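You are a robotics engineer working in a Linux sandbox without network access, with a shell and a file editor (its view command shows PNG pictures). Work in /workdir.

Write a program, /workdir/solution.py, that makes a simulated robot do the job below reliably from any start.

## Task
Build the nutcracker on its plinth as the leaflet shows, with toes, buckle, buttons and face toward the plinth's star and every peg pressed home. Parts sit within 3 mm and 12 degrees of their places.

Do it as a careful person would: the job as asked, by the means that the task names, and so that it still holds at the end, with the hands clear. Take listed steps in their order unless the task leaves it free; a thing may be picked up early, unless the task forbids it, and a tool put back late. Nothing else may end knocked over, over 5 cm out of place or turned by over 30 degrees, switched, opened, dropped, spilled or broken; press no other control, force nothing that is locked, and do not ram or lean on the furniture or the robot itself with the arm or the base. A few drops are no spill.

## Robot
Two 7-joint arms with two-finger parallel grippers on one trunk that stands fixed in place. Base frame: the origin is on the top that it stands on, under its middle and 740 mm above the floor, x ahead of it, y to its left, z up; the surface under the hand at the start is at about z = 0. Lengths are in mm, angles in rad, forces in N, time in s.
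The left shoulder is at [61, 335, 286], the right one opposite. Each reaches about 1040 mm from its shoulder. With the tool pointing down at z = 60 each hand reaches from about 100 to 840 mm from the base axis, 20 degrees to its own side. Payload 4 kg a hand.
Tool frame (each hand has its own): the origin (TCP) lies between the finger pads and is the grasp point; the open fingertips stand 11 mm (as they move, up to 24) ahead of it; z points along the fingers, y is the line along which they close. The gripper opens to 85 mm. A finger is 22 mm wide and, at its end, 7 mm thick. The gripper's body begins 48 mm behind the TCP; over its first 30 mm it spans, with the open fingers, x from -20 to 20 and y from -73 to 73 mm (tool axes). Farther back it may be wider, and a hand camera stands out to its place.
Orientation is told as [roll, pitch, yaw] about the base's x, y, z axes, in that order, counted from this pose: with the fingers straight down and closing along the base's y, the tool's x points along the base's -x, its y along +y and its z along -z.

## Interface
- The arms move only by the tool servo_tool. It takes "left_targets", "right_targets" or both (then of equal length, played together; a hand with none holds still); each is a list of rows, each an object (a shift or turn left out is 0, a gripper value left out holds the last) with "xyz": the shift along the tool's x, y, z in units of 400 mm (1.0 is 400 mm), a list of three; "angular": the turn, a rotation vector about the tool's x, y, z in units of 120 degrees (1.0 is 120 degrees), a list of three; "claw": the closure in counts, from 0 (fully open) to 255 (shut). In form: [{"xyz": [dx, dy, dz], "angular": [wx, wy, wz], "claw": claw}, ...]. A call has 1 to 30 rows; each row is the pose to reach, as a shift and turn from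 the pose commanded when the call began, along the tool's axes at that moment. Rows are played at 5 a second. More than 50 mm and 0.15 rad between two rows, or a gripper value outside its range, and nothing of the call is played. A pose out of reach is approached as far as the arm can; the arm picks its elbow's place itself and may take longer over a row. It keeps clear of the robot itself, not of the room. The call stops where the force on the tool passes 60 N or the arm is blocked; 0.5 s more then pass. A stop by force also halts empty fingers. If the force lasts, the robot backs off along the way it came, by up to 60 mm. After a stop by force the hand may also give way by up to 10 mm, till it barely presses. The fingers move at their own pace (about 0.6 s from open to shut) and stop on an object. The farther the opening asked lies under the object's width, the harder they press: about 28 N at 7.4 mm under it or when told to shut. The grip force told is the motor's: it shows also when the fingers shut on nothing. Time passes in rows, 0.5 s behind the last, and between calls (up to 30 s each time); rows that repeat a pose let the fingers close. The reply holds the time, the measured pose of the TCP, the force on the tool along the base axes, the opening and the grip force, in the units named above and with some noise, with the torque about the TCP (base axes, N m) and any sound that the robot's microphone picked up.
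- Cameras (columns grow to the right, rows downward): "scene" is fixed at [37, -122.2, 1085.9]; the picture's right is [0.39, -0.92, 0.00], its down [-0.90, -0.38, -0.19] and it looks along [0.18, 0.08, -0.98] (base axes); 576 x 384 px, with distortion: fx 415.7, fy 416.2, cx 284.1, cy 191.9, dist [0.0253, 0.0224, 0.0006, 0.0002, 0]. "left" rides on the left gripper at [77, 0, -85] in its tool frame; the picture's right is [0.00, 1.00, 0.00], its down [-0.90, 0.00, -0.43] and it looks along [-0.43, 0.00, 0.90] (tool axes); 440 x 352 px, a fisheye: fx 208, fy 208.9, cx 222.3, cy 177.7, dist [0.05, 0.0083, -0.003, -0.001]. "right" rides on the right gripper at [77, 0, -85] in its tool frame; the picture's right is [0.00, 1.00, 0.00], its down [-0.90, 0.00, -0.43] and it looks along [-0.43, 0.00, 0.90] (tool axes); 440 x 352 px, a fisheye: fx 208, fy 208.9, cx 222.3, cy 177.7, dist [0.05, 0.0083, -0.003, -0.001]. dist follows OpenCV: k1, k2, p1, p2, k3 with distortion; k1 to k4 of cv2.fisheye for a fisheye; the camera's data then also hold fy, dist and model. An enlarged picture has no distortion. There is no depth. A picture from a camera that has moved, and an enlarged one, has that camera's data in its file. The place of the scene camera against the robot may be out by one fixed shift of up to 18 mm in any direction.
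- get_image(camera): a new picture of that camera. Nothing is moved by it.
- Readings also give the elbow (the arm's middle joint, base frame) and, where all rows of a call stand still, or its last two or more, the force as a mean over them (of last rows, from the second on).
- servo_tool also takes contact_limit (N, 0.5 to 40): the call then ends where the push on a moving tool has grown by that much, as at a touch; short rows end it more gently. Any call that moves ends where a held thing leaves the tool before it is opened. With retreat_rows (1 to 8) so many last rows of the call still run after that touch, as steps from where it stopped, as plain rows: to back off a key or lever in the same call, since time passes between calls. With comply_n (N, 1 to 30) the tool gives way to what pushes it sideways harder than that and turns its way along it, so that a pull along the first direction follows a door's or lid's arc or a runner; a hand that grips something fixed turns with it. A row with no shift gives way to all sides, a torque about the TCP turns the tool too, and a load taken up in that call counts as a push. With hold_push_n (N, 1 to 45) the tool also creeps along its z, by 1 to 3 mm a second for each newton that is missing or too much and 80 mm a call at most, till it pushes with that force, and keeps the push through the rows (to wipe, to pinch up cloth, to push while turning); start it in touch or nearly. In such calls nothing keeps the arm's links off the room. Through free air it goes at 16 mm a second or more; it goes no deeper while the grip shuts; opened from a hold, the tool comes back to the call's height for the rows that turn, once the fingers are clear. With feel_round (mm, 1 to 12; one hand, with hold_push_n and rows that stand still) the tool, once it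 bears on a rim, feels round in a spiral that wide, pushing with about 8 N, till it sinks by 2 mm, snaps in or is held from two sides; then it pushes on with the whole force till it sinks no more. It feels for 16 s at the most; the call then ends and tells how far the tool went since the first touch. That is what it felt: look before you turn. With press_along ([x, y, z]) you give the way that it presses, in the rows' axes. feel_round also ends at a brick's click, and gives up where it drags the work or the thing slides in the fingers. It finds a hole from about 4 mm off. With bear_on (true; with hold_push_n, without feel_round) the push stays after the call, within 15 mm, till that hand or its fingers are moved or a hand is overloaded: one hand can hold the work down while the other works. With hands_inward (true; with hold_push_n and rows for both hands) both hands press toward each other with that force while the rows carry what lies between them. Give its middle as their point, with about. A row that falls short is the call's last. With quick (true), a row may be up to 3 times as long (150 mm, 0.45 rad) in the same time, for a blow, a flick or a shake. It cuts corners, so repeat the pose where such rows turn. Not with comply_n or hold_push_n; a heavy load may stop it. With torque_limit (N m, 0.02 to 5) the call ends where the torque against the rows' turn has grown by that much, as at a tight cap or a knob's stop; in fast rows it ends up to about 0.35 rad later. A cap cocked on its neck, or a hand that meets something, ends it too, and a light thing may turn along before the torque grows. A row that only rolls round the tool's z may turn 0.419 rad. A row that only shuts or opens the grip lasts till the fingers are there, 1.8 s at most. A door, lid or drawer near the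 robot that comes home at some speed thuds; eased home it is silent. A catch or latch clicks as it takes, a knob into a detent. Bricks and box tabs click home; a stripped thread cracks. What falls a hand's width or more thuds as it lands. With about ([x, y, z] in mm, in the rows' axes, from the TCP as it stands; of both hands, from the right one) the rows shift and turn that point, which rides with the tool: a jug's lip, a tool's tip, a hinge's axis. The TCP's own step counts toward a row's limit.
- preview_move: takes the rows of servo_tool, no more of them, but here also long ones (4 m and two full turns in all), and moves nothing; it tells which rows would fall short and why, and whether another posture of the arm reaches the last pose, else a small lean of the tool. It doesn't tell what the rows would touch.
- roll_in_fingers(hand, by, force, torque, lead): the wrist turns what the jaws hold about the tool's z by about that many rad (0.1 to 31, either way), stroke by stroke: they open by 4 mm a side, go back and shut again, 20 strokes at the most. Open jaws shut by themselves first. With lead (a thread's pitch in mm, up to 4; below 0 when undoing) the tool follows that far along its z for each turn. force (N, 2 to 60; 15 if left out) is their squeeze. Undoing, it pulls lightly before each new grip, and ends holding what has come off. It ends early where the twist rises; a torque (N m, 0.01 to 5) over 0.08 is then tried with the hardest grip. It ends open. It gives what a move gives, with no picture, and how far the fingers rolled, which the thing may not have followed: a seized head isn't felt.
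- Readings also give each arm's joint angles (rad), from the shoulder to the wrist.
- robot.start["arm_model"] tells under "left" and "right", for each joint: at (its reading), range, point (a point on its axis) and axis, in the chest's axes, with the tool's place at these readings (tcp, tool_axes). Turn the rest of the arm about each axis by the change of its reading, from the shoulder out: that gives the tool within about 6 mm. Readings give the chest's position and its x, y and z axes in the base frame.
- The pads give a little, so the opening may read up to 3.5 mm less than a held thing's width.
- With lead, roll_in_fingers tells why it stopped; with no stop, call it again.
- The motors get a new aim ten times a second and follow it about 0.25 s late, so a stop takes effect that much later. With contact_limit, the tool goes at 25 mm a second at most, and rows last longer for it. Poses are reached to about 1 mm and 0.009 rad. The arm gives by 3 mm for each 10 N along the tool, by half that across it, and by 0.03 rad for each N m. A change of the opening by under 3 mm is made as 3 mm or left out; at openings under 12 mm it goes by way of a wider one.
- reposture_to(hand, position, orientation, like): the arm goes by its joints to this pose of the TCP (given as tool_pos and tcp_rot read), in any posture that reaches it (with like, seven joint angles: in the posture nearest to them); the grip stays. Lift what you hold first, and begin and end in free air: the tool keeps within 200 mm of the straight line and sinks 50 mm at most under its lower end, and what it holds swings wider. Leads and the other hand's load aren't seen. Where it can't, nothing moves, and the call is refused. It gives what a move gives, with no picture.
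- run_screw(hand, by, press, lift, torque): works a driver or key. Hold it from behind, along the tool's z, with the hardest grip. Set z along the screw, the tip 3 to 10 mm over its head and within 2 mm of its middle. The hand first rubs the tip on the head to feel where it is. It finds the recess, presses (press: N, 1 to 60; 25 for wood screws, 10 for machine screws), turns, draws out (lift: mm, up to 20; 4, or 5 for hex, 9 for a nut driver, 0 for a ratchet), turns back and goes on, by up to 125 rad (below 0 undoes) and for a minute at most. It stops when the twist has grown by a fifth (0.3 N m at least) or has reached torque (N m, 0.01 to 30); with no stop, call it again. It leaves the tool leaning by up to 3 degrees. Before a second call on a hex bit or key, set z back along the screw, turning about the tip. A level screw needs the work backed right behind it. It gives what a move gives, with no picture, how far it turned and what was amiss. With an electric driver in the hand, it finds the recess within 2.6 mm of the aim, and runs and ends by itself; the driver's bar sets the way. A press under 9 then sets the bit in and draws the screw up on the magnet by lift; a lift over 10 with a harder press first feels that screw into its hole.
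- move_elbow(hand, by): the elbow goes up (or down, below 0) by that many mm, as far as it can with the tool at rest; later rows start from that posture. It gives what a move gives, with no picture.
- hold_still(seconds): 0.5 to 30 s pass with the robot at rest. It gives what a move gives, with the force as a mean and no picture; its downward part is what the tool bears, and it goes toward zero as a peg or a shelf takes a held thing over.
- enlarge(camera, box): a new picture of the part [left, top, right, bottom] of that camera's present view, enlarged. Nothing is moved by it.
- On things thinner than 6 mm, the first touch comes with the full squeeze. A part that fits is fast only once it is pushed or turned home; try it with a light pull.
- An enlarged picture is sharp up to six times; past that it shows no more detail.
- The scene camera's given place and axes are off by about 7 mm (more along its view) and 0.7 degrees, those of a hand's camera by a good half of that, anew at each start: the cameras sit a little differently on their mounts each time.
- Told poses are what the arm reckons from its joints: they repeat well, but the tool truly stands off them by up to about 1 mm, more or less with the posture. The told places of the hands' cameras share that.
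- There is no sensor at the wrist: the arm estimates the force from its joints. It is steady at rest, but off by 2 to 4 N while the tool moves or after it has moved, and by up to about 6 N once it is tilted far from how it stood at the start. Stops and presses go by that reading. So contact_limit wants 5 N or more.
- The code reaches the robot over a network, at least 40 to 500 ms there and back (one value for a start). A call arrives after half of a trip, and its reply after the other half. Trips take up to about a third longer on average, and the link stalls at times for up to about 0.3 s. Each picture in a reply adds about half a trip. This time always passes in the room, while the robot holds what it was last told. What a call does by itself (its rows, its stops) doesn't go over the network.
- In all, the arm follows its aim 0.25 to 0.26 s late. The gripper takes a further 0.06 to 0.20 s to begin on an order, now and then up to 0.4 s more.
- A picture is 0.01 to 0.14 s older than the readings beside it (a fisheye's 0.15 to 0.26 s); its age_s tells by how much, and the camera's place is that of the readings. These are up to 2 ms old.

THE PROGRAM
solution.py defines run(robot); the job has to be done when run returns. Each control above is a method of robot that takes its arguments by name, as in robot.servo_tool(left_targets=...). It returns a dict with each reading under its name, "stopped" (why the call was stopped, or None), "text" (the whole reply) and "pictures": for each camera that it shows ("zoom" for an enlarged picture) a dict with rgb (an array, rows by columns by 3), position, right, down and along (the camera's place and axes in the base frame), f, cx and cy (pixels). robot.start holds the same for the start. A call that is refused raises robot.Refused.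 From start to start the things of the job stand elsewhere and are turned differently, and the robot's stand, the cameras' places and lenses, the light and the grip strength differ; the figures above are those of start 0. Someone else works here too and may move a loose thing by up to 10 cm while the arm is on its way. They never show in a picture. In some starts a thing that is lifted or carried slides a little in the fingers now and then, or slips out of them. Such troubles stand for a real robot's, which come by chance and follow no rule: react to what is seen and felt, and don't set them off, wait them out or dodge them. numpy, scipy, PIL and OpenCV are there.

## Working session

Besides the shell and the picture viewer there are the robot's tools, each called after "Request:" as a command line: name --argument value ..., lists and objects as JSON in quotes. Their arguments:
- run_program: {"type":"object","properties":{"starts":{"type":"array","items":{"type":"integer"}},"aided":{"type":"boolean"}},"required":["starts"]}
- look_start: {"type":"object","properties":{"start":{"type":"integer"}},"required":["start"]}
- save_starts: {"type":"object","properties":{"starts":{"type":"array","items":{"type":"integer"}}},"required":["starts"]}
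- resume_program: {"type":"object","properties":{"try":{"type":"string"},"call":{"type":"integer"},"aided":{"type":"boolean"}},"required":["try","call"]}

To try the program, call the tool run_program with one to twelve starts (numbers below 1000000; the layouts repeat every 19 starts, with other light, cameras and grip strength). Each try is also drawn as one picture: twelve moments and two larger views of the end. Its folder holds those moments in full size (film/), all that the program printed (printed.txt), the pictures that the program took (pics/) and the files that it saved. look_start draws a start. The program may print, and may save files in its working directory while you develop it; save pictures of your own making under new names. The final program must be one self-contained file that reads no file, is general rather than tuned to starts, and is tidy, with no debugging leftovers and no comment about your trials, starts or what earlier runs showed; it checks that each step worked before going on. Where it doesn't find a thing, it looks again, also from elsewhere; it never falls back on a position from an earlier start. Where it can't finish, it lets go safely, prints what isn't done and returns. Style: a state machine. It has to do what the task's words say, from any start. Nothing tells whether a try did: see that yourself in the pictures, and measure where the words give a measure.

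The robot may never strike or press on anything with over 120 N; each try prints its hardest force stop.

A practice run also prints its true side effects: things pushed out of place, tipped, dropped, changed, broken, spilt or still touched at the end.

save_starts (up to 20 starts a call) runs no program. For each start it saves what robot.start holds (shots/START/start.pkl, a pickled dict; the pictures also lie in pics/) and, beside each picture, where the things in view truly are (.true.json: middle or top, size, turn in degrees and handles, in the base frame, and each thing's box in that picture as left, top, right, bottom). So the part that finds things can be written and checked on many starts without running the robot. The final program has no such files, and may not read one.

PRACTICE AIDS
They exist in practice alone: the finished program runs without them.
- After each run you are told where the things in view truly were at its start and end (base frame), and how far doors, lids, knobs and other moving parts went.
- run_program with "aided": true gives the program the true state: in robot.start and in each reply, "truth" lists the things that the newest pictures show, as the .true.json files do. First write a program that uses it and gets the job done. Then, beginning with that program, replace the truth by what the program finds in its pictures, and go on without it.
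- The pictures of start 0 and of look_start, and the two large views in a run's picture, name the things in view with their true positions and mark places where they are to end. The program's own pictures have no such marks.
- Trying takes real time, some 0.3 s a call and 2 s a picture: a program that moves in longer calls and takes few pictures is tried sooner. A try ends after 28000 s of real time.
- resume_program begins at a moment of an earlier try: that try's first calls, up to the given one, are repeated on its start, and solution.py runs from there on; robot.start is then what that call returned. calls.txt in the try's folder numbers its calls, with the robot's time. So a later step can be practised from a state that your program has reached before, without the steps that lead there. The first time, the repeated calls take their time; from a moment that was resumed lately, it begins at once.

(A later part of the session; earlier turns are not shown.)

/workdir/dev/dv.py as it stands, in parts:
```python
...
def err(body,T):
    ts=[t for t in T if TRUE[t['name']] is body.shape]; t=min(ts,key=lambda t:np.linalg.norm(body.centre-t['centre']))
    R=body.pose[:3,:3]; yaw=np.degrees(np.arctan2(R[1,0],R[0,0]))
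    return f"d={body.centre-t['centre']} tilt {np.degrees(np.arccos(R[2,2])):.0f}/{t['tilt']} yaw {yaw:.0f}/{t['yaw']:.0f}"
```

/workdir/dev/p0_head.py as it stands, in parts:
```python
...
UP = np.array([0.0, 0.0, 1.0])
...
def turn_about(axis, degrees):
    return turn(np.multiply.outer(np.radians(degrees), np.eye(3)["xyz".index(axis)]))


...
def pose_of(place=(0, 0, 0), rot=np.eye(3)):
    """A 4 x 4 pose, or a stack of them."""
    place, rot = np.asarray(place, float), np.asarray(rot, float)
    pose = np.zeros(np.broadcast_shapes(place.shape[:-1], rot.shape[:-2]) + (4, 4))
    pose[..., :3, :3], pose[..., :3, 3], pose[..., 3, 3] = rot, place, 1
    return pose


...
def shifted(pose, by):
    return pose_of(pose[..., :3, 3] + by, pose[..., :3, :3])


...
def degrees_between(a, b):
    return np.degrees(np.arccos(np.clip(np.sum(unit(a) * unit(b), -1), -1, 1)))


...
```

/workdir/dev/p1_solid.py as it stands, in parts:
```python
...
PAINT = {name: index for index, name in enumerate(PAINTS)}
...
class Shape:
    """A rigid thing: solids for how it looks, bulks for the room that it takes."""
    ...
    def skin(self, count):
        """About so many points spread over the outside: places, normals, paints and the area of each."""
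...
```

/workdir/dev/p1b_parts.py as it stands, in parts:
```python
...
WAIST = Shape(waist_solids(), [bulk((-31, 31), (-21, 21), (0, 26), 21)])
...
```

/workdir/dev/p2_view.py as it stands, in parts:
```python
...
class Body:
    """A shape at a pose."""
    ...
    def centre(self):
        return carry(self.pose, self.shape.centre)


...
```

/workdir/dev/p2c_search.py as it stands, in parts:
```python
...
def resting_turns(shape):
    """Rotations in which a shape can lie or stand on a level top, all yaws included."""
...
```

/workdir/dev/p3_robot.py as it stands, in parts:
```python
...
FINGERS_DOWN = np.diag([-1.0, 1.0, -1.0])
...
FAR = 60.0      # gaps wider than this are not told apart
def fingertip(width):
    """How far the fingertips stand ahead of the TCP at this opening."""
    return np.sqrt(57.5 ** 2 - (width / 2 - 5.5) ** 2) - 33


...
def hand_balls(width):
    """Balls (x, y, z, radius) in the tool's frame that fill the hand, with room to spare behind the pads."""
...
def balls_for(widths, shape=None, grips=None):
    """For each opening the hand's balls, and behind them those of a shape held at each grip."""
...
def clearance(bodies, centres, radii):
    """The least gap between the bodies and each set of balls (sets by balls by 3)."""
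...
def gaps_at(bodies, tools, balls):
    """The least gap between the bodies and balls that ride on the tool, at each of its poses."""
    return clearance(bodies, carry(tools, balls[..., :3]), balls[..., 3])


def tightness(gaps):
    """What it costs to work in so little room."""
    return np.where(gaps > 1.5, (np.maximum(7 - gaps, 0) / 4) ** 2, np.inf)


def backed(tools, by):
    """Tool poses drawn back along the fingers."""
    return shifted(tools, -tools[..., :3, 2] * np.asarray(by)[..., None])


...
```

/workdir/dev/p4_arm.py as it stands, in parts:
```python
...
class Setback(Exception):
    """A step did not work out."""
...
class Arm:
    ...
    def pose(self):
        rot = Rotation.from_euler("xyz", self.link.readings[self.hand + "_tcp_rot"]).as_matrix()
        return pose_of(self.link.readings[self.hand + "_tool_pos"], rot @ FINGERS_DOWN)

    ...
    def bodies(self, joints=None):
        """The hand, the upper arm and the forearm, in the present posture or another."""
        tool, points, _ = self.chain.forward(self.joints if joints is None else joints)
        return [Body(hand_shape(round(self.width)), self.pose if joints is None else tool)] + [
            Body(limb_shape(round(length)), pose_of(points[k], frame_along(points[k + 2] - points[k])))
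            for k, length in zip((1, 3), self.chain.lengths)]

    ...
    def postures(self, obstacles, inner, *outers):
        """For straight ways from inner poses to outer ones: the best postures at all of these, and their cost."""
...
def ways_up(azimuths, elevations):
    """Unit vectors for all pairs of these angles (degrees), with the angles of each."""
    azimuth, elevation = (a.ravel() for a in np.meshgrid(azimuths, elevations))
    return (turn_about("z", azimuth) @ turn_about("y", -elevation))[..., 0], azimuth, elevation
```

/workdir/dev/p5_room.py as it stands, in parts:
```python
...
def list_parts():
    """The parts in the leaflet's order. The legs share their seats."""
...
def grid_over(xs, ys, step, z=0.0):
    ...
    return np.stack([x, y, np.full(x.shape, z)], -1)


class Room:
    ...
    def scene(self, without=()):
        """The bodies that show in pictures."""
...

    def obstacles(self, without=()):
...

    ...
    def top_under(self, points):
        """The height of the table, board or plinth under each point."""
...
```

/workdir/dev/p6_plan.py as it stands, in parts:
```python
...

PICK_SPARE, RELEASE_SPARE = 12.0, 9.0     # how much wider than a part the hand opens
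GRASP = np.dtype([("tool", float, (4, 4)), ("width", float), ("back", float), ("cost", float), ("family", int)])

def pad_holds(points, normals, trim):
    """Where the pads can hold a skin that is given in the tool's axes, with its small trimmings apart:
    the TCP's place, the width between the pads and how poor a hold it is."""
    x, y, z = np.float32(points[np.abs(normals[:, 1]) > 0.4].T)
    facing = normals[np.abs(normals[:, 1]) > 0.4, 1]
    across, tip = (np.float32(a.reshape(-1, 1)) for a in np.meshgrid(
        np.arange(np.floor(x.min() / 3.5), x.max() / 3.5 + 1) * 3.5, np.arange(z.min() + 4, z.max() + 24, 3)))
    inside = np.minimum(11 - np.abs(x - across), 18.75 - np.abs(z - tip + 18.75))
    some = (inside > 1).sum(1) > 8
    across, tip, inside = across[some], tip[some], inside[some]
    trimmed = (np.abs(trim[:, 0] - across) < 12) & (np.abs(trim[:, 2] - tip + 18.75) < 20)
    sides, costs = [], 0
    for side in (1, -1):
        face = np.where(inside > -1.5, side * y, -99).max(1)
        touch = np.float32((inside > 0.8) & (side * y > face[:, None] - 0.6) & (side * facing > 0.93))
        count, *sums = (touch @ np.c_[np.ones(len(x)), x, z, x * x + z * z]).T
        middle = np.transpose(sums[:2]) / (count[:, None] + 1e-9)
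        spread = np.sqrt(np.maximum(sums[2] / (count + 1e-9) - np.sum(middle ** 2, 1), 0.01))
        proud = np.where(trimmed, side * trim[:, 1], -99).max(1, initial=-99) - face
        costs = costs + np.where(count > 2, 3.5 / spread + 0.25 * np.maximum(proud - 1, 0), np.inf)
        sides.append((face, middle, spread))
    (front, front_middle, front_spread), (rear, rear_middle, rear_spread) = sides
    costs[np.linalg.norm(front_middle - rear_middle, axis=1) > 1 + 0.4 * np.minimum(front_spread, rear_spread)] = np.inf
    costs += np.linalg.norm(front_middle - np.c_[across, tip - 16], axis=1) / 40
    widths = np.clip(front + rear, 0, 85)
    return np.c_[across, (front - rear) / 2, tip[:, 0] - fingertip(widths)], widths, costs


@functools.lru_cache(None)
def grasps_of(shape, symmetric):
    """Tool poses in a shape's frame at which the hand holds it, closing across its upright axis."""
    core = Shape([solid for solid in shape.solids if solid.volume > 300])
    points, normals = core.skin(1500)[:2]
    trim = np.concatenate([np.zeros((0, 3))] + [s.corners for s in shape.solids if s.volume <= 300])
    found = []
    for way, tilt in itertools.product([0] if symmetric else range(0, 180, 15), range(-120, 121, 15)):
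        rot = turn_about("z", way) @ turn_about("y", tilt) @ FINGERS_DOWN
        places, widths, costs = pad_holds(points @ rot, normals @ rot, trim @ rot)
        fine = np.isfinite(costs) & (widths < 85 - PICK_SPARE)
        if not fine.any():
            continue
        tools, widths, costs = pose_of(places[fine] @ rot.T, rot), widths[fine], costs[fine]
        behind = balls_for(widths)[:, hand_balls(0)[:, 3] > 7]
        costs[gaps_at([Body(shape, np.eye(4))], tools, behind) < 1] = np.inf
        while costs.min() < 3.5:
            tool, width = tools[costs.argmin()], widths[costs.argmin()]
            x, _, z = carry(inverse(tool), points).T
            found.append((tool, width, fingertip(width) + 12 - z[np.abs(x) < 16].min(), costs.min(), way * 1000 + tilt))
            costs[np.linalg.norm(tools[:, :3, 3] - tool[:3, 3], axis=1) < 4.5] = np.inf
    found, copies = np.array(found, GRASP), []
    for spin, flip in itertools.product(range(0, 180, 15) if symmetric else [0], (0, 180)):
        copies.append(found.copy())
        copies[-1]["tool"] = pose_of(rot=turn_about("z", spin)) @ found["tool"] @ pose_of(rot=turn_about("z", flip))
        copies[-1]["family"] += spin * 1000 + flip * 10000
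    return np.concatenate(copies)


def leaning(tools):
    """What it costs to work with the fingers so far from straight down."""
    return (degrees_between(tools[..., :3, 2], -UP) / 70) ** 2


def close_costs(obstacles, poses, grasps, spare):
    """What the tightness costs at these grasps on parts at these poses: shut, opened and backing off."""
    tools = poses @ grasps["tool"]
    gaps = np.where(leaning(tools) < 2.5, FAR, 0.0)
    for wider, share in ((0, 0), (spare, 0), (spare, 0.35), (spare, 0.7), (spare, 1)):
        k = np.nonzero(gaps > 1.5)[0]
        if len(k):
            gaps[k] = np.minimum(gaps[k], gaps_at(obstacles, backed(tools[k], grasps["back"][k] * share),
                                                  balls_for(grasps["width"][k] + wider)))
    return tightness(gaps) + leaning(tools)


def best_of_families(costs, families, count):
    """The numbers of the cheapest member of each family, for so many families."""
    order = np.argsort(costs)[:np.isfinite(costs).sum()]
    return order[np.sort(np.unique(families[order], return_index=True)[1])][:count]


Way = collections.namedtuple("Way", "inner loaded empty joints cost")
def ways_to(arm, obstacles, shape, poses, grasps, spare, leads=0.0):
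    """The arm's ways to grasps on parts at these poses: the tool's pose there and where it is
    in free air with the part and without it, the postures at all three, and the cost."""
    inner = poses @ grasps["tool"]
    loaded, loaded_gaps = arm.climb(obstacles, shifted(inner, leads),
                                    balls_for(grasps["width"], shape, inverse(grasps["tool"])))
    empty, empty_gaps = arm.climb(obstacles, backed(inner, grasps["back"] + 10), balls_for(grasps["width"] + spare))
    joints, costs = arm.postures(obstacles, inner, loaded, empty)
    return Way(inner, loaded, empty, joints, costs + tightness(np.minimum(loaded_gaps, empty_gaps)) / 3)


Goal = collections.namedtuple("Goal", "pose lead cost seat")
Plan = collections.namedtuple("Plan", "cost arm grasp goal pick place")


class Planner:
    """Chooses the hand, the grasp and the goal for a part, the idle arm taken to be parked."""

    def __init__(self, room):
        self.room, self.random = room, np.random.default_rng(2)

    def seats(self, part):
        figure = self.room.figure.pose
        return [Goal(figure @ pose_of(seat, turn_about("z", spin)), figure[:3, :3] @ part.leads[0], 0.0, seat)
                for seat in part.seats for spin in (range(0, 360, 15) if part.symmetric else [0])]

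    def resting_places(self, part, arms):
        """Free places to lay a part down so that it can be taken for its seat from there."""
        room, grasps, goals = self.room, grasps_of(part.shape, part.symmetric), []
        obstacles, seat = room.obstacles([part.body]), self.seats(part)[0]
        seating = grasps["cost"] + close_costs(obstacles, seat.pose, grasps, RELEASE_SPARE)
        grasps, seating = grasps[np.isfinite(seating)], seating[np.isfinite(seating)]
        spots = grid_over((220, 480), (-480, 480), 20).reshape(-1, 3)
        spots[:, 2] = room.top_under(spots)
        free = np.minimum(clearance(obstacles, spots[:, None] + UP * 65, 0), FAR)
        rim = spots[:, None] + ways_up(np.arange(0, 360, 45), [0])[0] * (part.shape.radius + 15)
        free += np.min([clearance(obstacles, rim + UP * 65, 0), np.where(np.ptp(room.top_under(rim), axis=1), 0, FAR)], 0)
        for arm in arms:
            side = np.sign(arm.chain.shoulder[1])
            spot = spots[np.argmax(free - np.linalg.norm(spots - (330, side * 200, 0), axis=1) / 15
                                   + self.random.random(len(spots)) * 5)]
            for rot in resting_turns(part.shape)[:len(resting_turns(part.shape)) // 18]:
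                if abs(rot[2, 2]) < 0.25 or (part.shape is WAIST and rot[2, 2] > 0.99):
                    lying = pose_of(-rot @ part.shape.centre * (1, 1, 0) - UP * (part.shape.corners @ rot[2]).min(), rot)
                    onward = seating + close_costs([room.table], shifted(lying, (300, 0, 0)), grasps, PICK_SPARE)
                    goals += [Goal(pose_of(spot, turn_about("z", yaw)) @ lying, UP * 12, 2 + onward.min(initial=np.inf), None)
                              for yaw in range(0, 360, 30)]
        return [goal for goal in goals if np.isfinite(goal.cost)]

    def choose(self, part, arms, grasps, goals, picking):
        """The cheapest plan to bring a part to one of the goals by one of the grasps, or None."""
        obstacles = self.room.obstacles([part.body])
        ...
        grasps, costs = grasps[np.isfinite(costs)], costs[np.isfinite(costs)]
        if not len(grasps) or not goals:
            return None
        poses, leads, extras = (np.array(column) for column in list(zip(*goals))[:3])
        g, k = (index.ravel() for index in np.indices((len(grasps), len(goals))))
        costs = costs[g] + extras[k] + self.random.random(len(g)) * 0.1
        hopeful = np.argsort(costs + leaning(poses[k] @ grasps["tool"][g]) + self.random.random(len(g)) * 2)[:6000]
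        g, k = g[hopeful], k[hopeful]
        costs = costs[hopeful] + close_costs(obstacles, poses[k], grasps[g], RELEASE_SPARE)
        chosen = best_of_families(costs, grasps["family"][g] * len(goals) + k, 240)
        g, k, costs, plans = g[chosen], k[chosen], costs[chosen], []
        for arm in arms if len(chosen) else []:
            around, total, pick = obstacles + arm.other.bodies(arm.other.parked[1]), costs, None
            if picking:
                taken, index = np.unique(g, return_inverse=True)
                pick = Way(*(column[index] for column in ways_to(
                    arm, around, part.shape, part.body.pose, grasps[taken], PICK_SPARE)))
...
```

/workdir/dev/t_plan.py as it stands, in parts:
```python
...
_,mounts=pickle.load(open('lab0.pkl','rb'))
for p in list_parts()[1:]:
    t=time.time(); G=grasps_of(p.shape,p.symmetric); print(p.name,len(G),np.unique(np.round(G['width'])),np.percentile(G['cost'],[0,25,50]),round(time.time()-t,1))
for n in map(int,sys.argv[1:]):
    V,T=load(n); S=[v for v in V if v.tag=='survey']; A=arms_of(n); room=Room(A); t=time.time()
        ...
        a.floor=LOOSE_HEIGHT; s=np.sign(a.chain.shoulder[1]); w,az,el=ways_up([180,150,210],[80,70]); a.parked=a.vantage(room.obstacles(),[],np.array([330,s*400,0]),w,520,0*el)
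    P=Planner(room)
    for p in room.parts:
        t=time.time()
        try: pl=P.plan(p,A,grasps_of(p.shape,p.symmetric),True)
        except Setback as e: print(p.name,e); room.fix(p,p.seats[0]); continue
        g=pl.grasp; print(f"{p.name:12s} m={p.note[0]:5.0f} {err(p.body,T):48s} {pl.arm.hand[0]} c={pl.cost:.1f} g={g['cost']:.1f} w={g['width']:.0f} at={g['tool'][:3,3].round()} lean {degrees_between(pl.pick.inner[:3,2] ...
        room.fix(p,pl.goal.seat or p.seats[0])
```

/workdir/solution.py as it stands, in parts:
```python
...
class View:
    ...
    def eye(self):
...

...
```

```bash
cd /workdir/dev; python3 - <<'E'
s=open('p6_plan.py').read()
s=s.replace('''    the TCP's place, the width between the pads and how poor a hold it is."""''','''    the TCP's place, the width between the pads, how poor a hold it is, and the middle of the touch."""''')
s=s.replace('''    return np.c_[across, (front - rear) / 2, tip[:, 0] - fingertip(widths)], widths, costs
''','''    middles = np.c_[front_middle[:, 0], (front - rear) / 2, front_middle[:, 1]]
    return np.c_[across, middles[:, 1], tip[:, 0] - fingertip(widths)], widths, costs, middles
''')
s=s.replace('''        places, widths, costs = pad_holds(points @ rot, normals @ rot, trim @ rot)
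''','''        places, widths, costs, middles = pad_holds(points @ rot, normals @ rot, trim @ rot)
        costs += (np.linalg.norm((middles @ rot.T)[:, :2], axis=1) / 20) ** 2
''')
s=s.replace("while costs.min() < 3.5:","while costs.min() < 4:")
s=s.replace('''def close_costs(obstacles, poses, grasps, spare):
    """What the tightness costs at these grasps on parts at these poses: shut, opened and backing off."""
    tools = poses @ grasps["tool"]
    gaps = np.where(leaning(tools) < 2.5, FAR, 0.0)
    for wider, share in ((0, 0), (spare, 0), (spare, 0.35), (spare, 0.7), (spare, 1)):
        k = np.nonzero(gaps > 1.5)[0]
        if len(k):
            gaps[k] = np.minimum(gaps[k], gaps_at(obstacles, backed(tools[k], grasps["back"][k] * share),
                                                  balls_for(grasps["width"][k] + wider)))''','''def close_costs(obstacles, poses, grasps, spare, rise=0.0):
    """What the tightness costs at these grasps on parts at these poses: shut, rising, opened and backing off."""
    tools = poses @ grasps["tool"]
    gaps = np.where(leaning(tools) < 2.5, FAR, 0.0)
    stops = [(0, 0, up) for up in np.arange(0, rise + 1, 14)] + [(spare, share, 0) for share in (0, 0.35, 0.7, 1)]
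    for wider, share, up in stops:
        k = np.nonzero(gaps > 1.5)[0]
        if len(k):
            there = shifted(backed(tools[k], grasps["back"][k] * share), UP * up)
            gaps[k] = np.minimum(gaps[k], gaps_at(obstacles, there, balls_for(grasps["width"][k] + wider)))''')
s=s.replace("close_costs(obstacles, poses[k], grasps[g], RELEASE_SPARE)","close_costs(obstacles, poses[k], grasps[g], RELEASE_SPARE, leads[0, 2])")
s=s.replace("close_costs(obstacles, seat.pose, grasps, RELEASE_SPARE)","close_costs(obstacles, seat.pose, grasps, RELEASE_SPARE, seat.lead[2])")
s=s.replace('''    return Way(inner, loaded, empty, joints, costs''','''    costs += np.maximum(-inner[:, 1, 3] * np.sign(arm.chain.shoulder[1]), 0) / 150
    return Way(inner, loaded, empty, joints, costs''')
open('p6_plan.py','w').write(s)
s=open('t_plan.py').read()
a=s.index('for p in list_parts()'); b=s.index('for n in map')
s=s[:a]+s[b:]
s=s.replace("    P=Planner(room)\n","    P=Planner(room); pickle.dump([(b.pose) for b in room.scene()],open(f'/tmp/room{n}.pkl','wb'))\n    if os.environ.get('DBG'): exec(open(os.environ['DBG']).read()); continue\n")
open('t_plan.py','w').write(s)
E
cat > t.py <<'E'
for k in (0,7,9):
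    p=room.parts[k]; G=grasps_of(p.shape,p.symmetric); obs=room.obstacles([p.body]); print(p.name,p.body.pose[:3].round(2).tolist())
    c1=close_costs(obs,p.body.pose,G,PICK_SPARE); seat=P.seats(p)[0]; c2=close_costs(obs,seat.pose,G,RELEASE_SPARE,22)
    c0=close_costs([room.table],p.body.pose,G,PICK_SPARE)
    print(np.isfinite(c0).sum(),np.isfinite(c1).sum(),np.isfinite(c2).sum(),np.isfinite(c1+c2).sum())
    for i in best_of_families(G['cost']+c1+c2,G['family'],6):
        g=G[i]; T1=p.body.pose@g['tool']; print('  ',g['family'],g['tool'][:3,3].round(),f"w {g['width']:.0f} g {g['cost']:.1f} pick {c1[i]:.1f} seat {c2[i]:.1f} lean {degrees_between(T1[:3,2],-UP):.0f}",
          [round(float(ways_to(a,obs,p.shape,ps,G[i:i+1],12).cost[0]),1) for a in A for ps in (p.body.pose,seat.pose)])
E
DBG=t.py python3 t_plan.py 2 4
```

```text
2 leaflet [ 0.38 -0.85 -1.17] 0.4976751783525213
first leg [[-0.2, -0.56, -0.8, 59.27], [0.32, 0.74, -0.6, 489.99], [0.93, -0.37, 0.03, 8.67]]
212 122 8657 2
   1964985 [12. -3. 75.] w 22 g 2.9 pick 2.2 seat 0.0 lean 73 [1.6, inf, inf, 1.2]
   164985 [12. -3. 75.] w 22 g 2.9 pick 2.2 seat 0.0 lean 73 [1.5, inf, inf, 1.0]
head [[-0.7, -0.71, 0.06, 349.26], [0.05, 0.04, 1.0, 537.98], [-0.72, 0.7, 0.01, 17.87]]
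759 416 9866 131
   1950075 [-17.  11.  27.] w 35 g 1.8 pick 0.1 seat 1.1 lean 20 [inf, inf, inf, inf]
   150075 [-17.  11.  27.] w 35 g 1.8 pick 0.1 seat 1.1 lean 20 [inf, inf, inf, inf]
   150090 [-23.  14.  28.] w 35 g 1.5 pick 0.0 seat 1.7 lean 14 [0.4, inf, inf, inf]
   1950090 [-23.  14.  28.] w 35 g 1.5 pick 0.0 seat 1.7 lean 14 [0.5, inf, inf, inf]
   1920075 [-9. 16. 16.] w 35 g 2.0 pick 0.5 seat 1.2 lean 21 [inf, inf, inf, inf]
   120075 [-9. 16. 16.] w 35 g 2.0 pick 0.5 seat 1.2 lean 21 [inf, inf, inf, inf]
plume [[0.34, -0.57, 0.75, 138.65], [-0.4, 0.64, 0.66, -285.46], [-0.85, -0.52, -0.01, 8.67]]
91 0 10684 0
4 leaflet [-1.24 -0.16 -2.26] 0.4306285373593043
first leg [[-0.11, 0.87, -0.49, 191.72], [-0.08, 0.48, 0.87, 163.38], [0.99, 0.14, 0.02, 9.65]]
204 122 9835 3
   15075 [21.  6. 28.] w 22 g 3.4 pick 0.8 seat 1.1 lean 16 [inf, 0.4, 4.3, inf]
   90 [24.  0. 53.] w 22 g 2.6 pick 1.1 seat 1.9 lean 8 [inf, 0.5, 2.3, inf]
head [[0.65, 0.76, -0.03, 347.02], [0.01, 0.04, 1.0, 522.65], [0.76, -0.65, 0.02, 16.04]]
449 280 11291 0
plume [[0.86, 0.51, -0.02, 315.76], [-0.51, 0.86, -0.01, -289.78], [0.01, 0.02, 1.0, 15.04]]
4876 893 11688 893
   1860000 [ 0.  0. 29.] w 15 g 2.3 pick 0.4 seat 0.0 lean 1 [2.3, 0.6, 2.7, 0.5]
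   60000 [ 0.  0. 29.] w 15 g 2.3 pick 0.4 seat 0.0 lean 1 [2.3, 0.1, 2.6, 0.6]
   1875000 [ 0.  0. 29.] w 15 g 2.3 pick 0.4 seat 0.0 lean 1 [2.4, 0.5, 2.7, 0.5]
   75000 [ 0.  0. 29.] w 15 g 2.3 pick 0.4 seat 0.0 lean 1 [2.3, 0.2, 2.8, 0.5]
   1845000 [ 0.  0. 29.] w 15 g 2.3 pick 0.4 seat 0.0 lean 1 [2.3, 0.4, 2.7, 0.5]
   45000 [ 0.  0. 29.] w 15 g 2.3 pick 0.4 seat 0.0 lean 1 [2.2, 0.1, 2.6, 0.6]
```

```bash
cd /workdir/dev; python3 - <<'E'
s=open('p6_plan.py').read()
s=s.replace('''PICK_SPARE, RELEASE_SPARE = 12.0, 9.0     # how much wider than a part the hand opens
GRASP = np.dtype([("tool", float, (4, 4)), ("width", float), ("back", float), ("cost", float), ("family", int)])''',
'''WIDE_SPARE, NARROW_SPARE = 13.0, 8.0    # how much wider than a part the hand opens
GRASP = np.dtype([("tool", float, (4, 4)), ("width", float), ("back", float), ("cost", float), ("family", int)])''')
s=s.replace('''np.arange(np.floor(x.min() / 3.5), x.max() / 3.5 + 1) * 3.5, np.arange(z.min() + 4, z.max() + 24, 3)))''','''np.arange(x.min() // 3 - 2, x.max() / 3 + 3) * 3, np.arange(z.min() + 4, z.max() + 24, 2.5)))''')
a=s.index('@functools.lru_cache(None)\ndef grasps_of'); b=s.index('def leaning')
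s=s[:a]+'''@functools.lru_cache(None)
def pad_skin(shape):
    """Points and normals of a shape without its trimmings, and the trimmings' corners."""
    large = [solid for solid in shape.solids if solid.volume > 300 or solid.paint == PAINT["wood"]]
    trim = [solid.corners for solid in shape.solids if solid not in large]
    return *Shape(large).skin(1500)[:2], np.concatenate(trim + [np.zeros((0, 3))])


@functools.lru_cache(None)
def grasps_across(shape, way):
    """Tool poses in a shape's frame at which the hand holds it, closing level at this angle to its y axis."""
    (points, normals, trim), found = pad_skin(shape), []
    for tilt in range(-135, 136, 15):
        rot = turn_about("z", way) @ turn_about("y", tilt) @ FINGERS_DOWN
        places, widths, costs, middles = pad_holds(points @ rot, normals @ rot, trim @ rot)
        costs += (np.linalg.norm((middles @ rot.T)[:, :2], axis=1) / 20) ** 2
        fine = (costs < 4.5) & (widths < 85 - WIDE_SPARE)
        if fine.any():
            grasps = np.zeros(fine.sum(), GRASP)
            grasps["tool"], grasps["width"] = pose_of(places[fine] @ rot.T, rot), widths[fine]
            x, _, z = (points @ rot).T
            nearest = np.where(np.abs(x - places[fine, :1]) < 16, z, np.inf).min(1)
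            grasps["back"] = places[fine, 2] + fingertip(widths[fine]) + 12 - nearest
            grasps["cost"], grasps["family"] = costs[fine], tilt
            behind = balls_for(widths[fine])[:, hand_balls(0)[:, 3] > 7]
            found.append(grasps[gaps_at([Body(shape, np.eye(4))], grasps["tool"], behind) > 1])
    return np.concatenate(found + [np.zeros(0, GRASP)])


def grasps_for(part, rot):
    """The grasps on a part in this rotation at which the fingers close about level."""
    ways = np.arange(0, 180, 30 if part.symmetric else 15)
    if abs(rot[2, 2]) < 0.95:
        level = round(np.degrees(np.arctan2(rot[2, 1], rot[2, 0]))) % 180
        ways = np.unique(np.append(level + np.array([-20, 0, 20]), [] if part.symmetric else [0, 90]))
    found = []
    for way, flip in itertools.product(ways[np.abs((rot @ turn_about("z", ways))[:, 2, 1]) < 0.6], (0, 180)):
        grasps = grasps_across(part.shape, 0 if part.symmetric else way).copy()
        grasps["tool"] = (pose_of(rot=turn_about("z", way * part.symmetric)) @ grasps["tool"]
                          @ pose_of(rot=turn_about("z", flip)))
        grasps["family"] += 1000 * len(found)
        found.append(grasps[leaning(pose_of(rot=rot) @ grasps["tool"]) < 1.5])
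    return np.concatenate(found)


'''+s[b:]
s=s.replace('''def best_of_families''','''def tip_costs(obstacles, poses, grasps, spare):
    """The same, quickly, from the fingertips' corners alone."""
    tools, corners = poses @ grasps["tool"], np.ones((len(grasps), 4, 4))
    corners[..., 0], corners[..., 3] = (-10.5, -10.5, 10.5, 10.5), 0.6
    corners[..., 1] = (grasps["width"][:, None] + spare + 13) / 2 * (-1, 1, -1, 1)
    corners[..., 2] = fingertip(grasps["width"][:, None]) - 0.5
    return tightness(gaps_at(obstacles, tools, corners)) + leaning(tools)


def best_of_families''')
a=s.index('Goal = collections')
s=s[:a]+'''Goal = collections.namedtuple("Goal", "pose lead cost seat")
Plan = collections.namedtuple("Plan", "cost arm grasp spare goal pick place")


class Planner:
    """Chooses the hand, the grasp and the goal for a part, the idle arm taken to be parked."""

    def __init__(self, room):
        self.room, self.random = room, np.random.default_rng(2)

    def hopeful(self, costs, count):
        """The numbers of so many cheap candidates, with some chance for dearer ones."""
        return np.argsort(costs + self.random.random(len(costs)) * 2.5)[:min(count, np.isfinite(costs).sum())]

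    def takeable(self, part, pose, obstacles, spare, count):
        """Grasps for which there is room on a part at a pose, and their costs."""
        grasps = grasps_for(part, pose[:3, :3])
        grasps = grasps[self.hopeful(grasps["cost"] + tip_costs(obstacles, pose, grasps, spare), count)]
        costs = grasps["cost"] + close_costs(obstacles, pose, grasps, spare)
        return grasps[np.isfinite(costs)], costs[np.isfinite(costs)]

    def seats(self, part):
        figure = self.room.figure.pose
        return [Goal(figure @ pose_of(seat, turn_about("z", spin)), figure[:3, :3] @ part.leads[0], 0.0, seat)
                for seat in part.seats for spin in (range(0, 360, 15) if part.symmetric else [0])]

    def free_spot(self, part, near):
        """A level place near a point with room to lay a part down and take it again."""
        room, obstacles = self.room, self.room.obstacles([part.body])[1:]
        spots = grid_over((200, 480), (-500, 500), 15).reshape(-1, 3)
        spots[:, 2] = room.top_under(spots)
        rim = spots[:, None] + ways_up(np.arange(0, 360, 30), [0])[0] * (min(part.shape.radius, 45) + 22)
        room_about = (clearance(obstacles, spots[:, None] + UP * FAR, 0) + clearance(obstacles, rim + UP * FAR, 0)
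                      - 10 * np.ptp(room.top_under(rim), axis=1))
        return spots[np.argmax(room_about - np.linalg.norm(spots - near, axis=1) / 10 + self.random.random(len(spots)) * 5)]

    def resting_places(self, part, arms):
        """Poses to lay a part down in so that it can be taken for its seat from there."""
        room, seats, goals = self.room, self.seats(part)[::4 if part.symmetric else 1], []
        obstacles = room.obstacles([part.body])
        spots = [self.free_spot(part, (340, np.sign(arm.chain.shoulder[1]) * 170, 0)) for arm in arms]
        for rot in resting_turns(part.shape)[:len(resting_turns(part.shape)) // 18]:
            if abs(rot[2, 2]) > 0.25 and not (part.shape is WAIST and rot[2, 2] > 0.99):
                continue
            lying = pose_of(-rot @ part.shape.centre * (1, 1, 0) - UP * (part.shape.corners @ rot[2]).min(), rot)
            grasps, costs = self.takeable(part, shifted(lying, spots[0] * (1, 1, 0)), [room.table], WIDE_SPARE, 600)
            onward = np.array([costs + close_costs(obstacles, seat.pose, grasps, NARROW_SPARE, seat.lead[2])
                               for seat in seats]).ravel()
            k, g = np.divmod(best_of_families(onward, np.tile(grasps["family"], len(seats)), 12), max(len(grasps), 1))
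            if not len(g):
                continue
            seated = np.array([seat.pose for seat in seats])[k] @ grasps["tool"][g]
            onward = onward[k * len(grasps) + g] + [arm.postures(obstacles, seated)[1] for arm in arms]
            for spot in spots:
                poses = pose_of(spot, turn_about("z", np.arange(0, 360, 30))) @ lying
                tools = (poses[:, None] @ grasps["tool"][g]).reshape(-1, 4, 4)
                taking = np.array([arm.postures(obstacles, tools)[1] for arm in arms]) + tightness(
                    gaps_at(obstacles, tools, hand_balls(50)[hand_balls(50)[:, 3] > 7]) - 5)
                costs = (onward[:, None] + taking.reshape(len(arms), len(poses), -1)).min((0, 2))
                goals += [Goal(pose, UP * 12, 2 + cost, None) for pose, cost in zip(poses, costs) if np.isfinite(cost)]
        return goals

    def choose(self, part, arms, goals, grasps, costs, spare=None):
        """The cheapest plan to bring a part to a goal by one of these grasps, or None.
        Without a spare opening, the part is in the hand already."""
        if not len(grasps) or not goals:
            return None
        obstacles = self.room.obstacles([part.body])
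        poses, leads, extras = (np.array(column) for column in list(zip(*goals))[:3])
        g, k = (index.ravel() for index in np.indices((len(grasps), len(goals))))
        tilts = np.einsum("kd,gd->gk", poses[:, 2, :3], grasps["tool"][:, :3, 2]).ravel()
        pairs = self.hopeful(costs[g] + extras[k] + 1.5 * tilts, 5000)
        g, k = g[pairs], k[pairs]
        costs = costs[g] + extras[k] + close_costs(obstacles, poses[k], grasps[g], NARROW_SPARE, leads[0, 2])
        pairs = best_of_families(costs, grasps["family"][g] * len(goals) + k, 240)
        g, k, costs, plans = g[pairs], k[pairs], costs[pairs], []
        for arm in arms if len(pairs) else []:
            around, total, pick = obstacles + arm.other.bodies(arm.other.parked[1]), costs, None
            if spare:
                taken, index = np.unique(g, return_inverse=True)
                pick = Way(*(column[index] for column in ways_to(
                    arm, around, part.shape, part.body.pose, grasps[taken], spare)))
                total = total + pick.cost + (WIDE_SPARE - spare) / 5
            near = np.nonzero(np.isfinite(total))[0]
            if len(near):
                place = ways_to(arm, around, part.shape, poses[k[near]], grasps[g[near]], NARROW_SPARE, leads[k[near]])
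                best = np.argmin(total[near] + place.cost)
                n = near[best]
                plans.append(Plan(total[n] + place.cost[best], arm, grasps[g[n]], spare, goals[k[n]],
                                  pick and Way(*(column[n] for column in pick)), Way(*(column[best] for column in place))))
        return min((plan for plan in plans if np.isfinite(plan.cost)), key=lambda plan: plan.cost, default=None)

    def plan(self, part, arms, held=None):
        """Straight to the seat if that is easy, else by way of laying the part down."""
        plans, obstacles = [], self.room.obstacles([part.body])
        for goals, enough in ((self.seats, 8), (lambda part: self.resting_places(part, arms), 14)):
            goals = goals(part)
            if held is not None:
                plans.append(self.choose(part, [arm for arm in arms if arm.load], goals, held, np.zeros(1)))
            for spare in (WIDE_SPARE, NARROW_SPARE) if held is None else ():
                if not any(plan and plan.cost < enough for plan in plans):
                    plans.append(self.choose(part, arms, goals, *self.takeable(part, part.body.pose, obstacles, spare, 4000),
                                             spare))
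            if any(plan and plan.cost < 10 for plan in plans):
                break
        if not any(plans):
            raise Setback("no grasp suits")
        return min(filter(None, plans), key=lambda plan: plan.cost)
'''
open('p6_plan.py','w').write(s)
s=open('t_plan.py').read()
s=s.replace("P.plan(p,A,grasps_of(p.shape,p.symmetric),True)","P.plan(p,A)").replace("w={g['width']:.0f}","w={g['width']:.0f}+{pl.spare:.0f}").replace("m={p.note[0]:5.0f} {err(p.body,T):48s}","{p.body.centre.round()} t{degrees_between(p.body.pose[:3,2],UP):.0f}").replace("{pl.goal.seat}","{'seat' if pl.goal.seat else pl.goal.pose[:3,3].round()}").replace("{p.note[1]:.1f}+","")
open('t_plan.py','w').write(s)
E
(python3 t_plan.py 2 4 > /tmp/a.txt 2>&1 &  python3 t_plan.py 6 8 9 > /tmp/b.txt 2>&1; wait); cat /tmp/a.txt /tmp/b.txt
```

```text
2 leaflet [ 0.38 -0.85 -1.17] 0.4976751783525213
first leg no grasp suits
second leg   [209. 385.  46.] t0 l c=4.5 g=2.2 w=22+13 at=[-3.  1. 72.] lean 30/30 1.3/0.4 seat 5.7s
drum         [ 217. -214.   26.] t0 l c=4.7 g=1.4 w=30+13 at=[ 1. -0. 32.] lean 15/15 1.9/1.3 seat 4.7s
waist        [274. 379.  28.] t0 l c=5.6 g=2.5 w=57+13 at=[ 0. -0. 37.] lean 30/30 1.2/1.5 seat 3.5s
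coat         [324. 282.  34.] t0 l c=1.8 g=0.8 w=61+13 at=[-0.  2. 30.] lean 15/15 0.5/0.5 seat 9.7s
straight arm [ 335. -217.   49.] t1 r c=4.9 g=2.7 w=18+13 at=[18.  0. 10.] lean 29/30 0.4/1.2 seat 5.2s
bent arm     [ 326. -150.   55.] t2 r c=4.4 g=3.3 w=18+13 at=[-24.   0.  26.] lean 2/0 0.4/0.6 seat 4.5s
head         [351. 553.  17.] t89 l c=7.5 g=1.5 w=35+13 at=[-16.  16.  27.] lean 1/26 0.7/0.3 [313. 267.  35.] 16.3s
hat          [ 136. -177.   20.] t89 l c=5.1 g=1.1 w=38+13 at=[ 9. -3. 15.] lean 1/90 1.6/0.5 seat 5.1s
plume no grasp suits
staff        [ 330. -325.   97.] t1 r c=4.8 g=1.5 w=7+13 at=[ 11.   0. 133.] lean 31/30 0.3/0.8 seat 3.4s
4 leaflet [-1.24 -0.16 -2.26] 0.4306285373593043
first leg    [172. 188.   9.] t89 l c=10.3 g=2.2 w=22+13 at=[21.  3. 46.] lean 31/30 0.9/0.4 [203.  26.  11.] 6.1s
second leg   [212. 321.  10.] t90 l c=10.8 g=2.4 w=22+13 at=[23.  3. 49.] lean 30/30 1.5/0.4 [203.  11.  11.] 3.7s
drum         [ 128. -243.   21.] t0 l c=4.1 g=1.5 w=30+13 at=[ 3. -2. 33.] lean 15/15 2.1/0.4 seat 2.1s
waist        [366. 357.  28.] t0 l c=2.2 g=1.5 w=38+13 at=[-5.  0. 41.] lean 15/15 0.3/0.3 seat 1.1s
coat         [506. 210.  26.] t30 l c=2.7 g=0.8 w=62+13 at=[ 0.  5. 32.] lean 0/30 0.6/1.1 seat 1.4s
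straight arm [ 435. -208.   48.] t1 r c=4.6 g=3.3 w=18+13 at=[22.  0. 12.] lean 14/15 0.4/0.8 seat 0.7s
bent arm     [ 422. -141.   54.] t2 r c=4.0 g=3.3 w=18+13 at=[-24.   0.  26.] lean 2/0 0.4/0.2 seat 0.9s
head         [346. 538.  17.] t89 l c=7.8 g=1.7 w=35+13 at=[ 14. -11.  27.] lean 1/13 0.7/0.3 [232.  92.  18.] 8.1s
hat          [ 235. -111.   19.] t89 r c=4.1 g=1.6 w=39+13 at=[ 10. -19.  21.] lean 25/75 0.4/0.5 seat 4.9s
plume        [ 316. -290.   24.] t1 r c=5.8 g=2.5 w=15+13 at=[ 2.  3. 30.] lean 1/0 2.5/0.4 seat 3.8s
staff        [ 441. -309.   96.] t5 r c=4.6 g=1.5 w=7+13 at=[ 10.   6. 133.] lean 30/30 0.8/0.4 seat 2.0s
6 leaflet [ 0.89 -1.52 -1.56] 0.3117500577092676
first leg    [216. 339.  10.] t89 r c=11.0 g=3.6 w=21+13 at=[22.  3. 31.] lean 44/45 3.8/0.9 seat 12.1s
second leg   [265. 234.  46.] t0 l c=2.4 g=0.7 w=22+13 at=[ 9.  0. 51.] lean 30/30 0.6/0.7 seat 5.9s
drum         [  52. -453.   21.] t0 r c=5.1 g=1.3 w=30+13 at=[-3. -6. 29.] lean 30/30 2.2/0.4 seat 2.4s
waist        [277. 163.  28.] t0 r c=3.2 g=1.4 w=38+13 at=[ 0.  0. 40.] lean 0/0 1.7/0.2 seat 3.8s
coat         [377. 128.  34.] t0 l c=1.9 g=0.8 w=61+13 at=[-0.  2. 30.] lean 15/15 0.3/0.7 seat 9.6s
straight arm [ 411. -357.   49.] t1 r c=3.6 g=2.7 w=18+13 at=[20.  0.  7.] lean 14/15 0.3/0.2 seat 5.6s
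bent arm     [ 397. -289.   54.] t2 r c=4.1 g=3.3 w=18+13 at=[-24.   0.  26.] lean 2/0 0.3/0.1 seat 5.4s
head         [532. 324.  27.] t180 l c=10.1 g=2.0 w=36+13 at=[ 0. 19. 11.] lean 45/47 2.0/0.2 [363. 168.  35.] 17.4s
hat          [ 160. -322.   20.] t89 r c=3.8 g=2.0 w=38+13 at=[  3. -17.  30.] lean 61/30 0.8/0.1 seat 4.0s
plume        [ 188. -422.    7.] t90 l c=18.6 g=3.5 w=15+13 at=[-24.   1.  14.] lean 30/33 3.1/2.3 [ 298. -279.   23.] 5.4s
staff        [ 412. -463.   97.] t0 r c=4.2 g=1.5 w=7+13 at=[ -6.  10. 133.] lean 30/30 0.5/0.2 seat 3.4s
8 leaflet [ 1.41  1.32 -2.75] 0.5567846011679467
first leg no grasp suits
second leg   [260. 285.  45.] t0 r c=3.1 g=0.6 w=22+13 at=[ 3.  1. 50.] lean 0/0 2.1/0.3 seat 2.6s
drum         [ 182. -417.   16.] t90 r c=9.8 g=1.6 w=30+13 at=[  6. -23.  12.] lean 25/21 1.7/0.8 [ 279. -357.   30.] 5.8s
waist        [201. 216.  22.] t24 r c=4.5 g=1.5 w=38+13 at=[-5.  0. 41.] lean 35/15 2.5/0.3 seat 1.6s
coat         [375. 181.  34.] t0 l c=2.0 g=0.8 w=61+13 at=[-0.  2. 30.] lean 15/15 0.4/0.8 seat 4.2s
straight arm [ 385. -309.   49.] t1 r c=3.7 g=2.7 w=18+13 at=[18.  0. 10.] lean 29/30 0.3/0.1 seat 0.7s
bent arm     [ 372. -241.   55.] t2 r c=3.7 g=3.3 w=18+13 at=[-24.   0.  26.] lean 2/0 0.2/0.1 seat 0.7s
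head         [375. 330.  29.] t1 l c=2.2 g=1.0 w=35+13 at=[-0.  1. 37.] lean 14/15 0.4/0.7 seat 5.2s
hat          [ 142. -211.   20.] t89 r c=4.4 g=2.3 w=39+13 at=[-10. -15.  31.] lean 48/45 0.9/0.1 seat 4.4s
plume        [ 198. -343.    8.] t90 r c=16.5 g=3.6 w=15+13 at=[ 17. -16.   7.] lean 30/28 1.6/0.4 [ 283. -226.   23.] 5.5s
staff        [ 385. -415.   97.] t0 r c=6.6 g=1.5 w=7+13 at=[ 10.   6. 133.] lean 30/30 0.8/2.1 seat 1.0s
9 leaflet [ 0.68  0.08 -1.62] 0.45671101527434094
first leg    [217. 220.  10.] t89 l c=5.6 g=2.4 w=22+13 at=[19.  3. 62.] lean 44/45 1.6/0.5 seat 0.5s
second leg no grasp suits
drum         [ 187. -222.   22.] t1 l c=3.5 g=1.4 w=30+13 at=[-0. -6. 31.] lean 1/0 1.7/0.3 seat 1.7s
waist        [296. 412.  28.] t0 l c=3.2 g=1.7 w=38+13 at=[-3.  0. 41.] lean 30/30 0.6/0.5 seat 0.7s
coat         [446. 158.  20.] t90 l c=3.0 g=1.2 w=62+13 at=[-0. -9. 26.] lean 30/60 0.4/0.5 seat 1.3s
straight arm [ 453. -231.   49.] t1 r c=3.8 g=2.7 w=18+13 at=[20.  0.  7.] lean 14/15 0.4/0.4 seat 0.5s
bent arm     [ 439. -164.   55.] t2 r c=4.2 g=3.2 w=18+13 at=[-21.   0.  13.] lean 13/15 0.4/0.3 seat 0.4s
head         [479. 534.  18.] t90 l c=3.5 g=1.3 w=35+13 at=[ -9. -13.  33.] lean 30/60 0.8/0.3 seat 0.9s
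hat          [ 230. -104.   19.] t89 l c=4.3 g=1.2 w=39+13 at=[ -9. -14.  20.] lean 14/75 1.0/0.3 seat 2.6s
plume        [ 233. -306.    9.] t89 r c=7.5 g=3.7 w=15+13 at=[-21.  -0.  26.] lean 29/60 1.1/0.2 seat 1.0s
staff        [ 454. -338.   97.] t0 l c=6.3 g=1.5 w=7+13 at=[ 10.  -6. 133.] lean 30/30 2.5/0.3 seat 0.9s
```

```bash
cd /workdir/dev; cat > t.py <<'E'
for k in ((1,) if n==9 else (0,)):
    p=room.parts[k]; G=grasps_for(p,p.body.pose[:3,:3]); obs=room.obstacles([p.body]); print(p.name,p.body.pose[:3].round(2).tolist(),len(G))
    c0=close_costs([room.table],p.body.pose,G,13); c1=close_costs(obs,p.body.pose,G,13); seat=P.seats(p)[0]; c2=close_costs(obs,seat.pose,G,8,22)
    print(np.isfinite(c0).sum(),np.isfinite(c1).sum(),np.isfinite(c2).sum(),np.isfinite(c1+c2).sum())
    for i in best_of_families(G['cost']+c0+np.minimum(c2,4),G['family'],9):
        g=G[i]; T1=p.body.pose@g['tool']; print('  ',g['family'],g['tool'][:3,3].round(),f"w {g['width']:.0f} g {g['cost']:.1f} pick {c0[i]:.1f} {c1[i]:.1f} seat {c2[i]:.1f} lean {degrees_between(T1[:3,2],-UP):.0f}",
          [round(float(ways_to(a,obs,p.shape,ps,G[i:i+1],12,l).cost[0]),1) for a in A for ps,l in ((p.body.pose,0),(seat.pose,seat.lead))])
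E
DBG=t.py python3 t_plan.py 4 8 9
```

```text
4 leaflet [-1.24 -0.16 -2.26] 0.4306285373593043
first leg [[-0.11, 0.87, -0.49, 191.72], [-0.08, 0.48, 0.87, 163.38], [0.99, 0.14, 0.02, 9.65]] 13484
1011 610 5341 26
   5030 [17.  2. 66.] w 22 g 2.3 pick 0.7 inf seat 0.2 lean 59 [inf, 0.4, inf, 0.9]
   5060 [21.  3. 61.] w 22 g 2.4 pick 0.3 inf seat 0.7 lean 29 [inf, 0.4, inf, inf]
   4060 [21.  3. 61.] w 22 g 2.4 pick 0.3 inf seat 0.7 lean 29 [inf, 0.5, inf, inf]
   4045 [19.  3. 62.] w 22 g 2.4 pick 0.6 inf seat 0.4 lean 44 [inf, 0.5, inf, inf]
   5045 [19.  3. 62.] w 22 g 2.4 pick 0.6 inf seat 0.4 lean 44 [inf, 0.4, inf, inf]
   4075 [21.  3. 58.] w 22 g 2.1 pick 0.2 inf seat 1.1 lean 14 [inf, 0.4, inf, inf]
   5075 [22.  3. 62.] w 22 g 2.4 pick 0.0 inf seat 1.1 lean 14 [inf, 0.4, inf, inf]
   4090 [21.  3. 57.] w 22 g 2.1 pick 0.0 0.6 seat 1.7 lean 1 [inf, 0.3, 2.2, inf]
   3030 [18. -0. 60.] w 21 g 2.4 pick 1.4 inf seat 0.2 lean 59 [inf, 0.4, inf, 0.9]
8 leaflet [ 1.41  1.32 -2.75] 0.5567846011679467
first leg [[0.15, -0.99, 0.07, 190.04], [0.03, -0.07, -1.0, 362.39], [0.99, 0.15, 0.01, 9.61]] 13586
971 2 3470 0
   5030 [17.  3. 66.] w 22 g 2.3 pick 0.8 inf seat 0.2 lean 59 [inf, 0.8, inf, 0.3]
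   5045 [19.  3. 62.] w 22 g 2.4 pick 0.7 inf seat 0.4 lean 44 [inf, 2.3, inf, 0.3]
   4045 [19.  3. 62.] w 22 g 2.4 pick 0.7 inf seat 0.4 lean 44 [inf, 2.3, inf, 0.5]
   3030 [18. -0. 60.] w 21 g 2.4 pick 1.7 inf seat 0.2 lean 60 [inf, 0.9, inf, 0.3]
   3045 [20. -0. 54.] w 21 g 2.7 pick 1.5 inf seat 0.4 lean 45 [inf, inf, inf, 0.3]
   2045 [20. -0. 54.] w 21 g 2.7 pick 1.5 inf seat 0.4 lean 45 [inf, inf, inf, 0.5]
   5090 [21.  3. 57.] w 22 g 2.2 pick 0.0 inf seat inf lean 1 [inf, inf, inf, inf]
   4090 [21.  3. 57.] w 22 g 2.2 pick 0.0 inf seat inf lean 1 [inf, inf, inf, inf]
   4105 [23.  4. 50.] w 22 g 2.2 pick 0.1 inf seat inf lean 16 [inf, inf, inf, inf]
9 leaflet [ 0.68  0.08 -1.62] 0.45671101527434094
second leg [[0.03, -0.2, -0.98, 233.6], [-1.0, -0.01, -0.02, 299.92], [-0.01, 0.98, -0.2, 22.37]] 14986
3820 1917 3340 0
   3045 [-0. 19. 53.] w 21 g 2.6 pick 0.7 inf seat 0.4 lean 57 [inf, 2.2, inf, 0.6]
   4060 [-0. 20. 53.] w 21 g 2.5 pick 0.4 inf seat 0.7 lean 42 [inf, inf, inf, 0.6]
   2060 [ 0. 20. 53.] w 21 g 2.6 pick 0.4 inf seat 0.7 lean 42 [inf, inf, inf, 0.7]
   5045 [-0. 19. 53.] w 21 g 2.7 pick 0.7 inf seat 0.4 lean 57 [inf, 2.4, inf, 0.5]
   60 [ 6. 17. 24.] w 21 g 1.1 pick 1.4 inf seat 1.9 lean 46 [inf, 1.8, inf, inf]
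   2105 [ 0. 12. 12.] w 21 g 0.9 pick 0.0 0.0 seat inf lean 3 [inf, inf, 2.8, inf]
   3105 [ 0. 12. 12.] w 21 g 0.9 pick 0.0 0.0 seat inf lean 3 [inf, inf, 2.3, inf]
   1045 [ 7. 20. 39.] w 22 g 3.8 pick 0.8 inf seat 0.4 lean 59 [inf, 0.5, inf, 2.1]
   4105 [-0. 12. 12.] w 21 g 0.9 pick 0.0 0.0 seat inf lean 3 [inf, inf, 3.8, inf]
```

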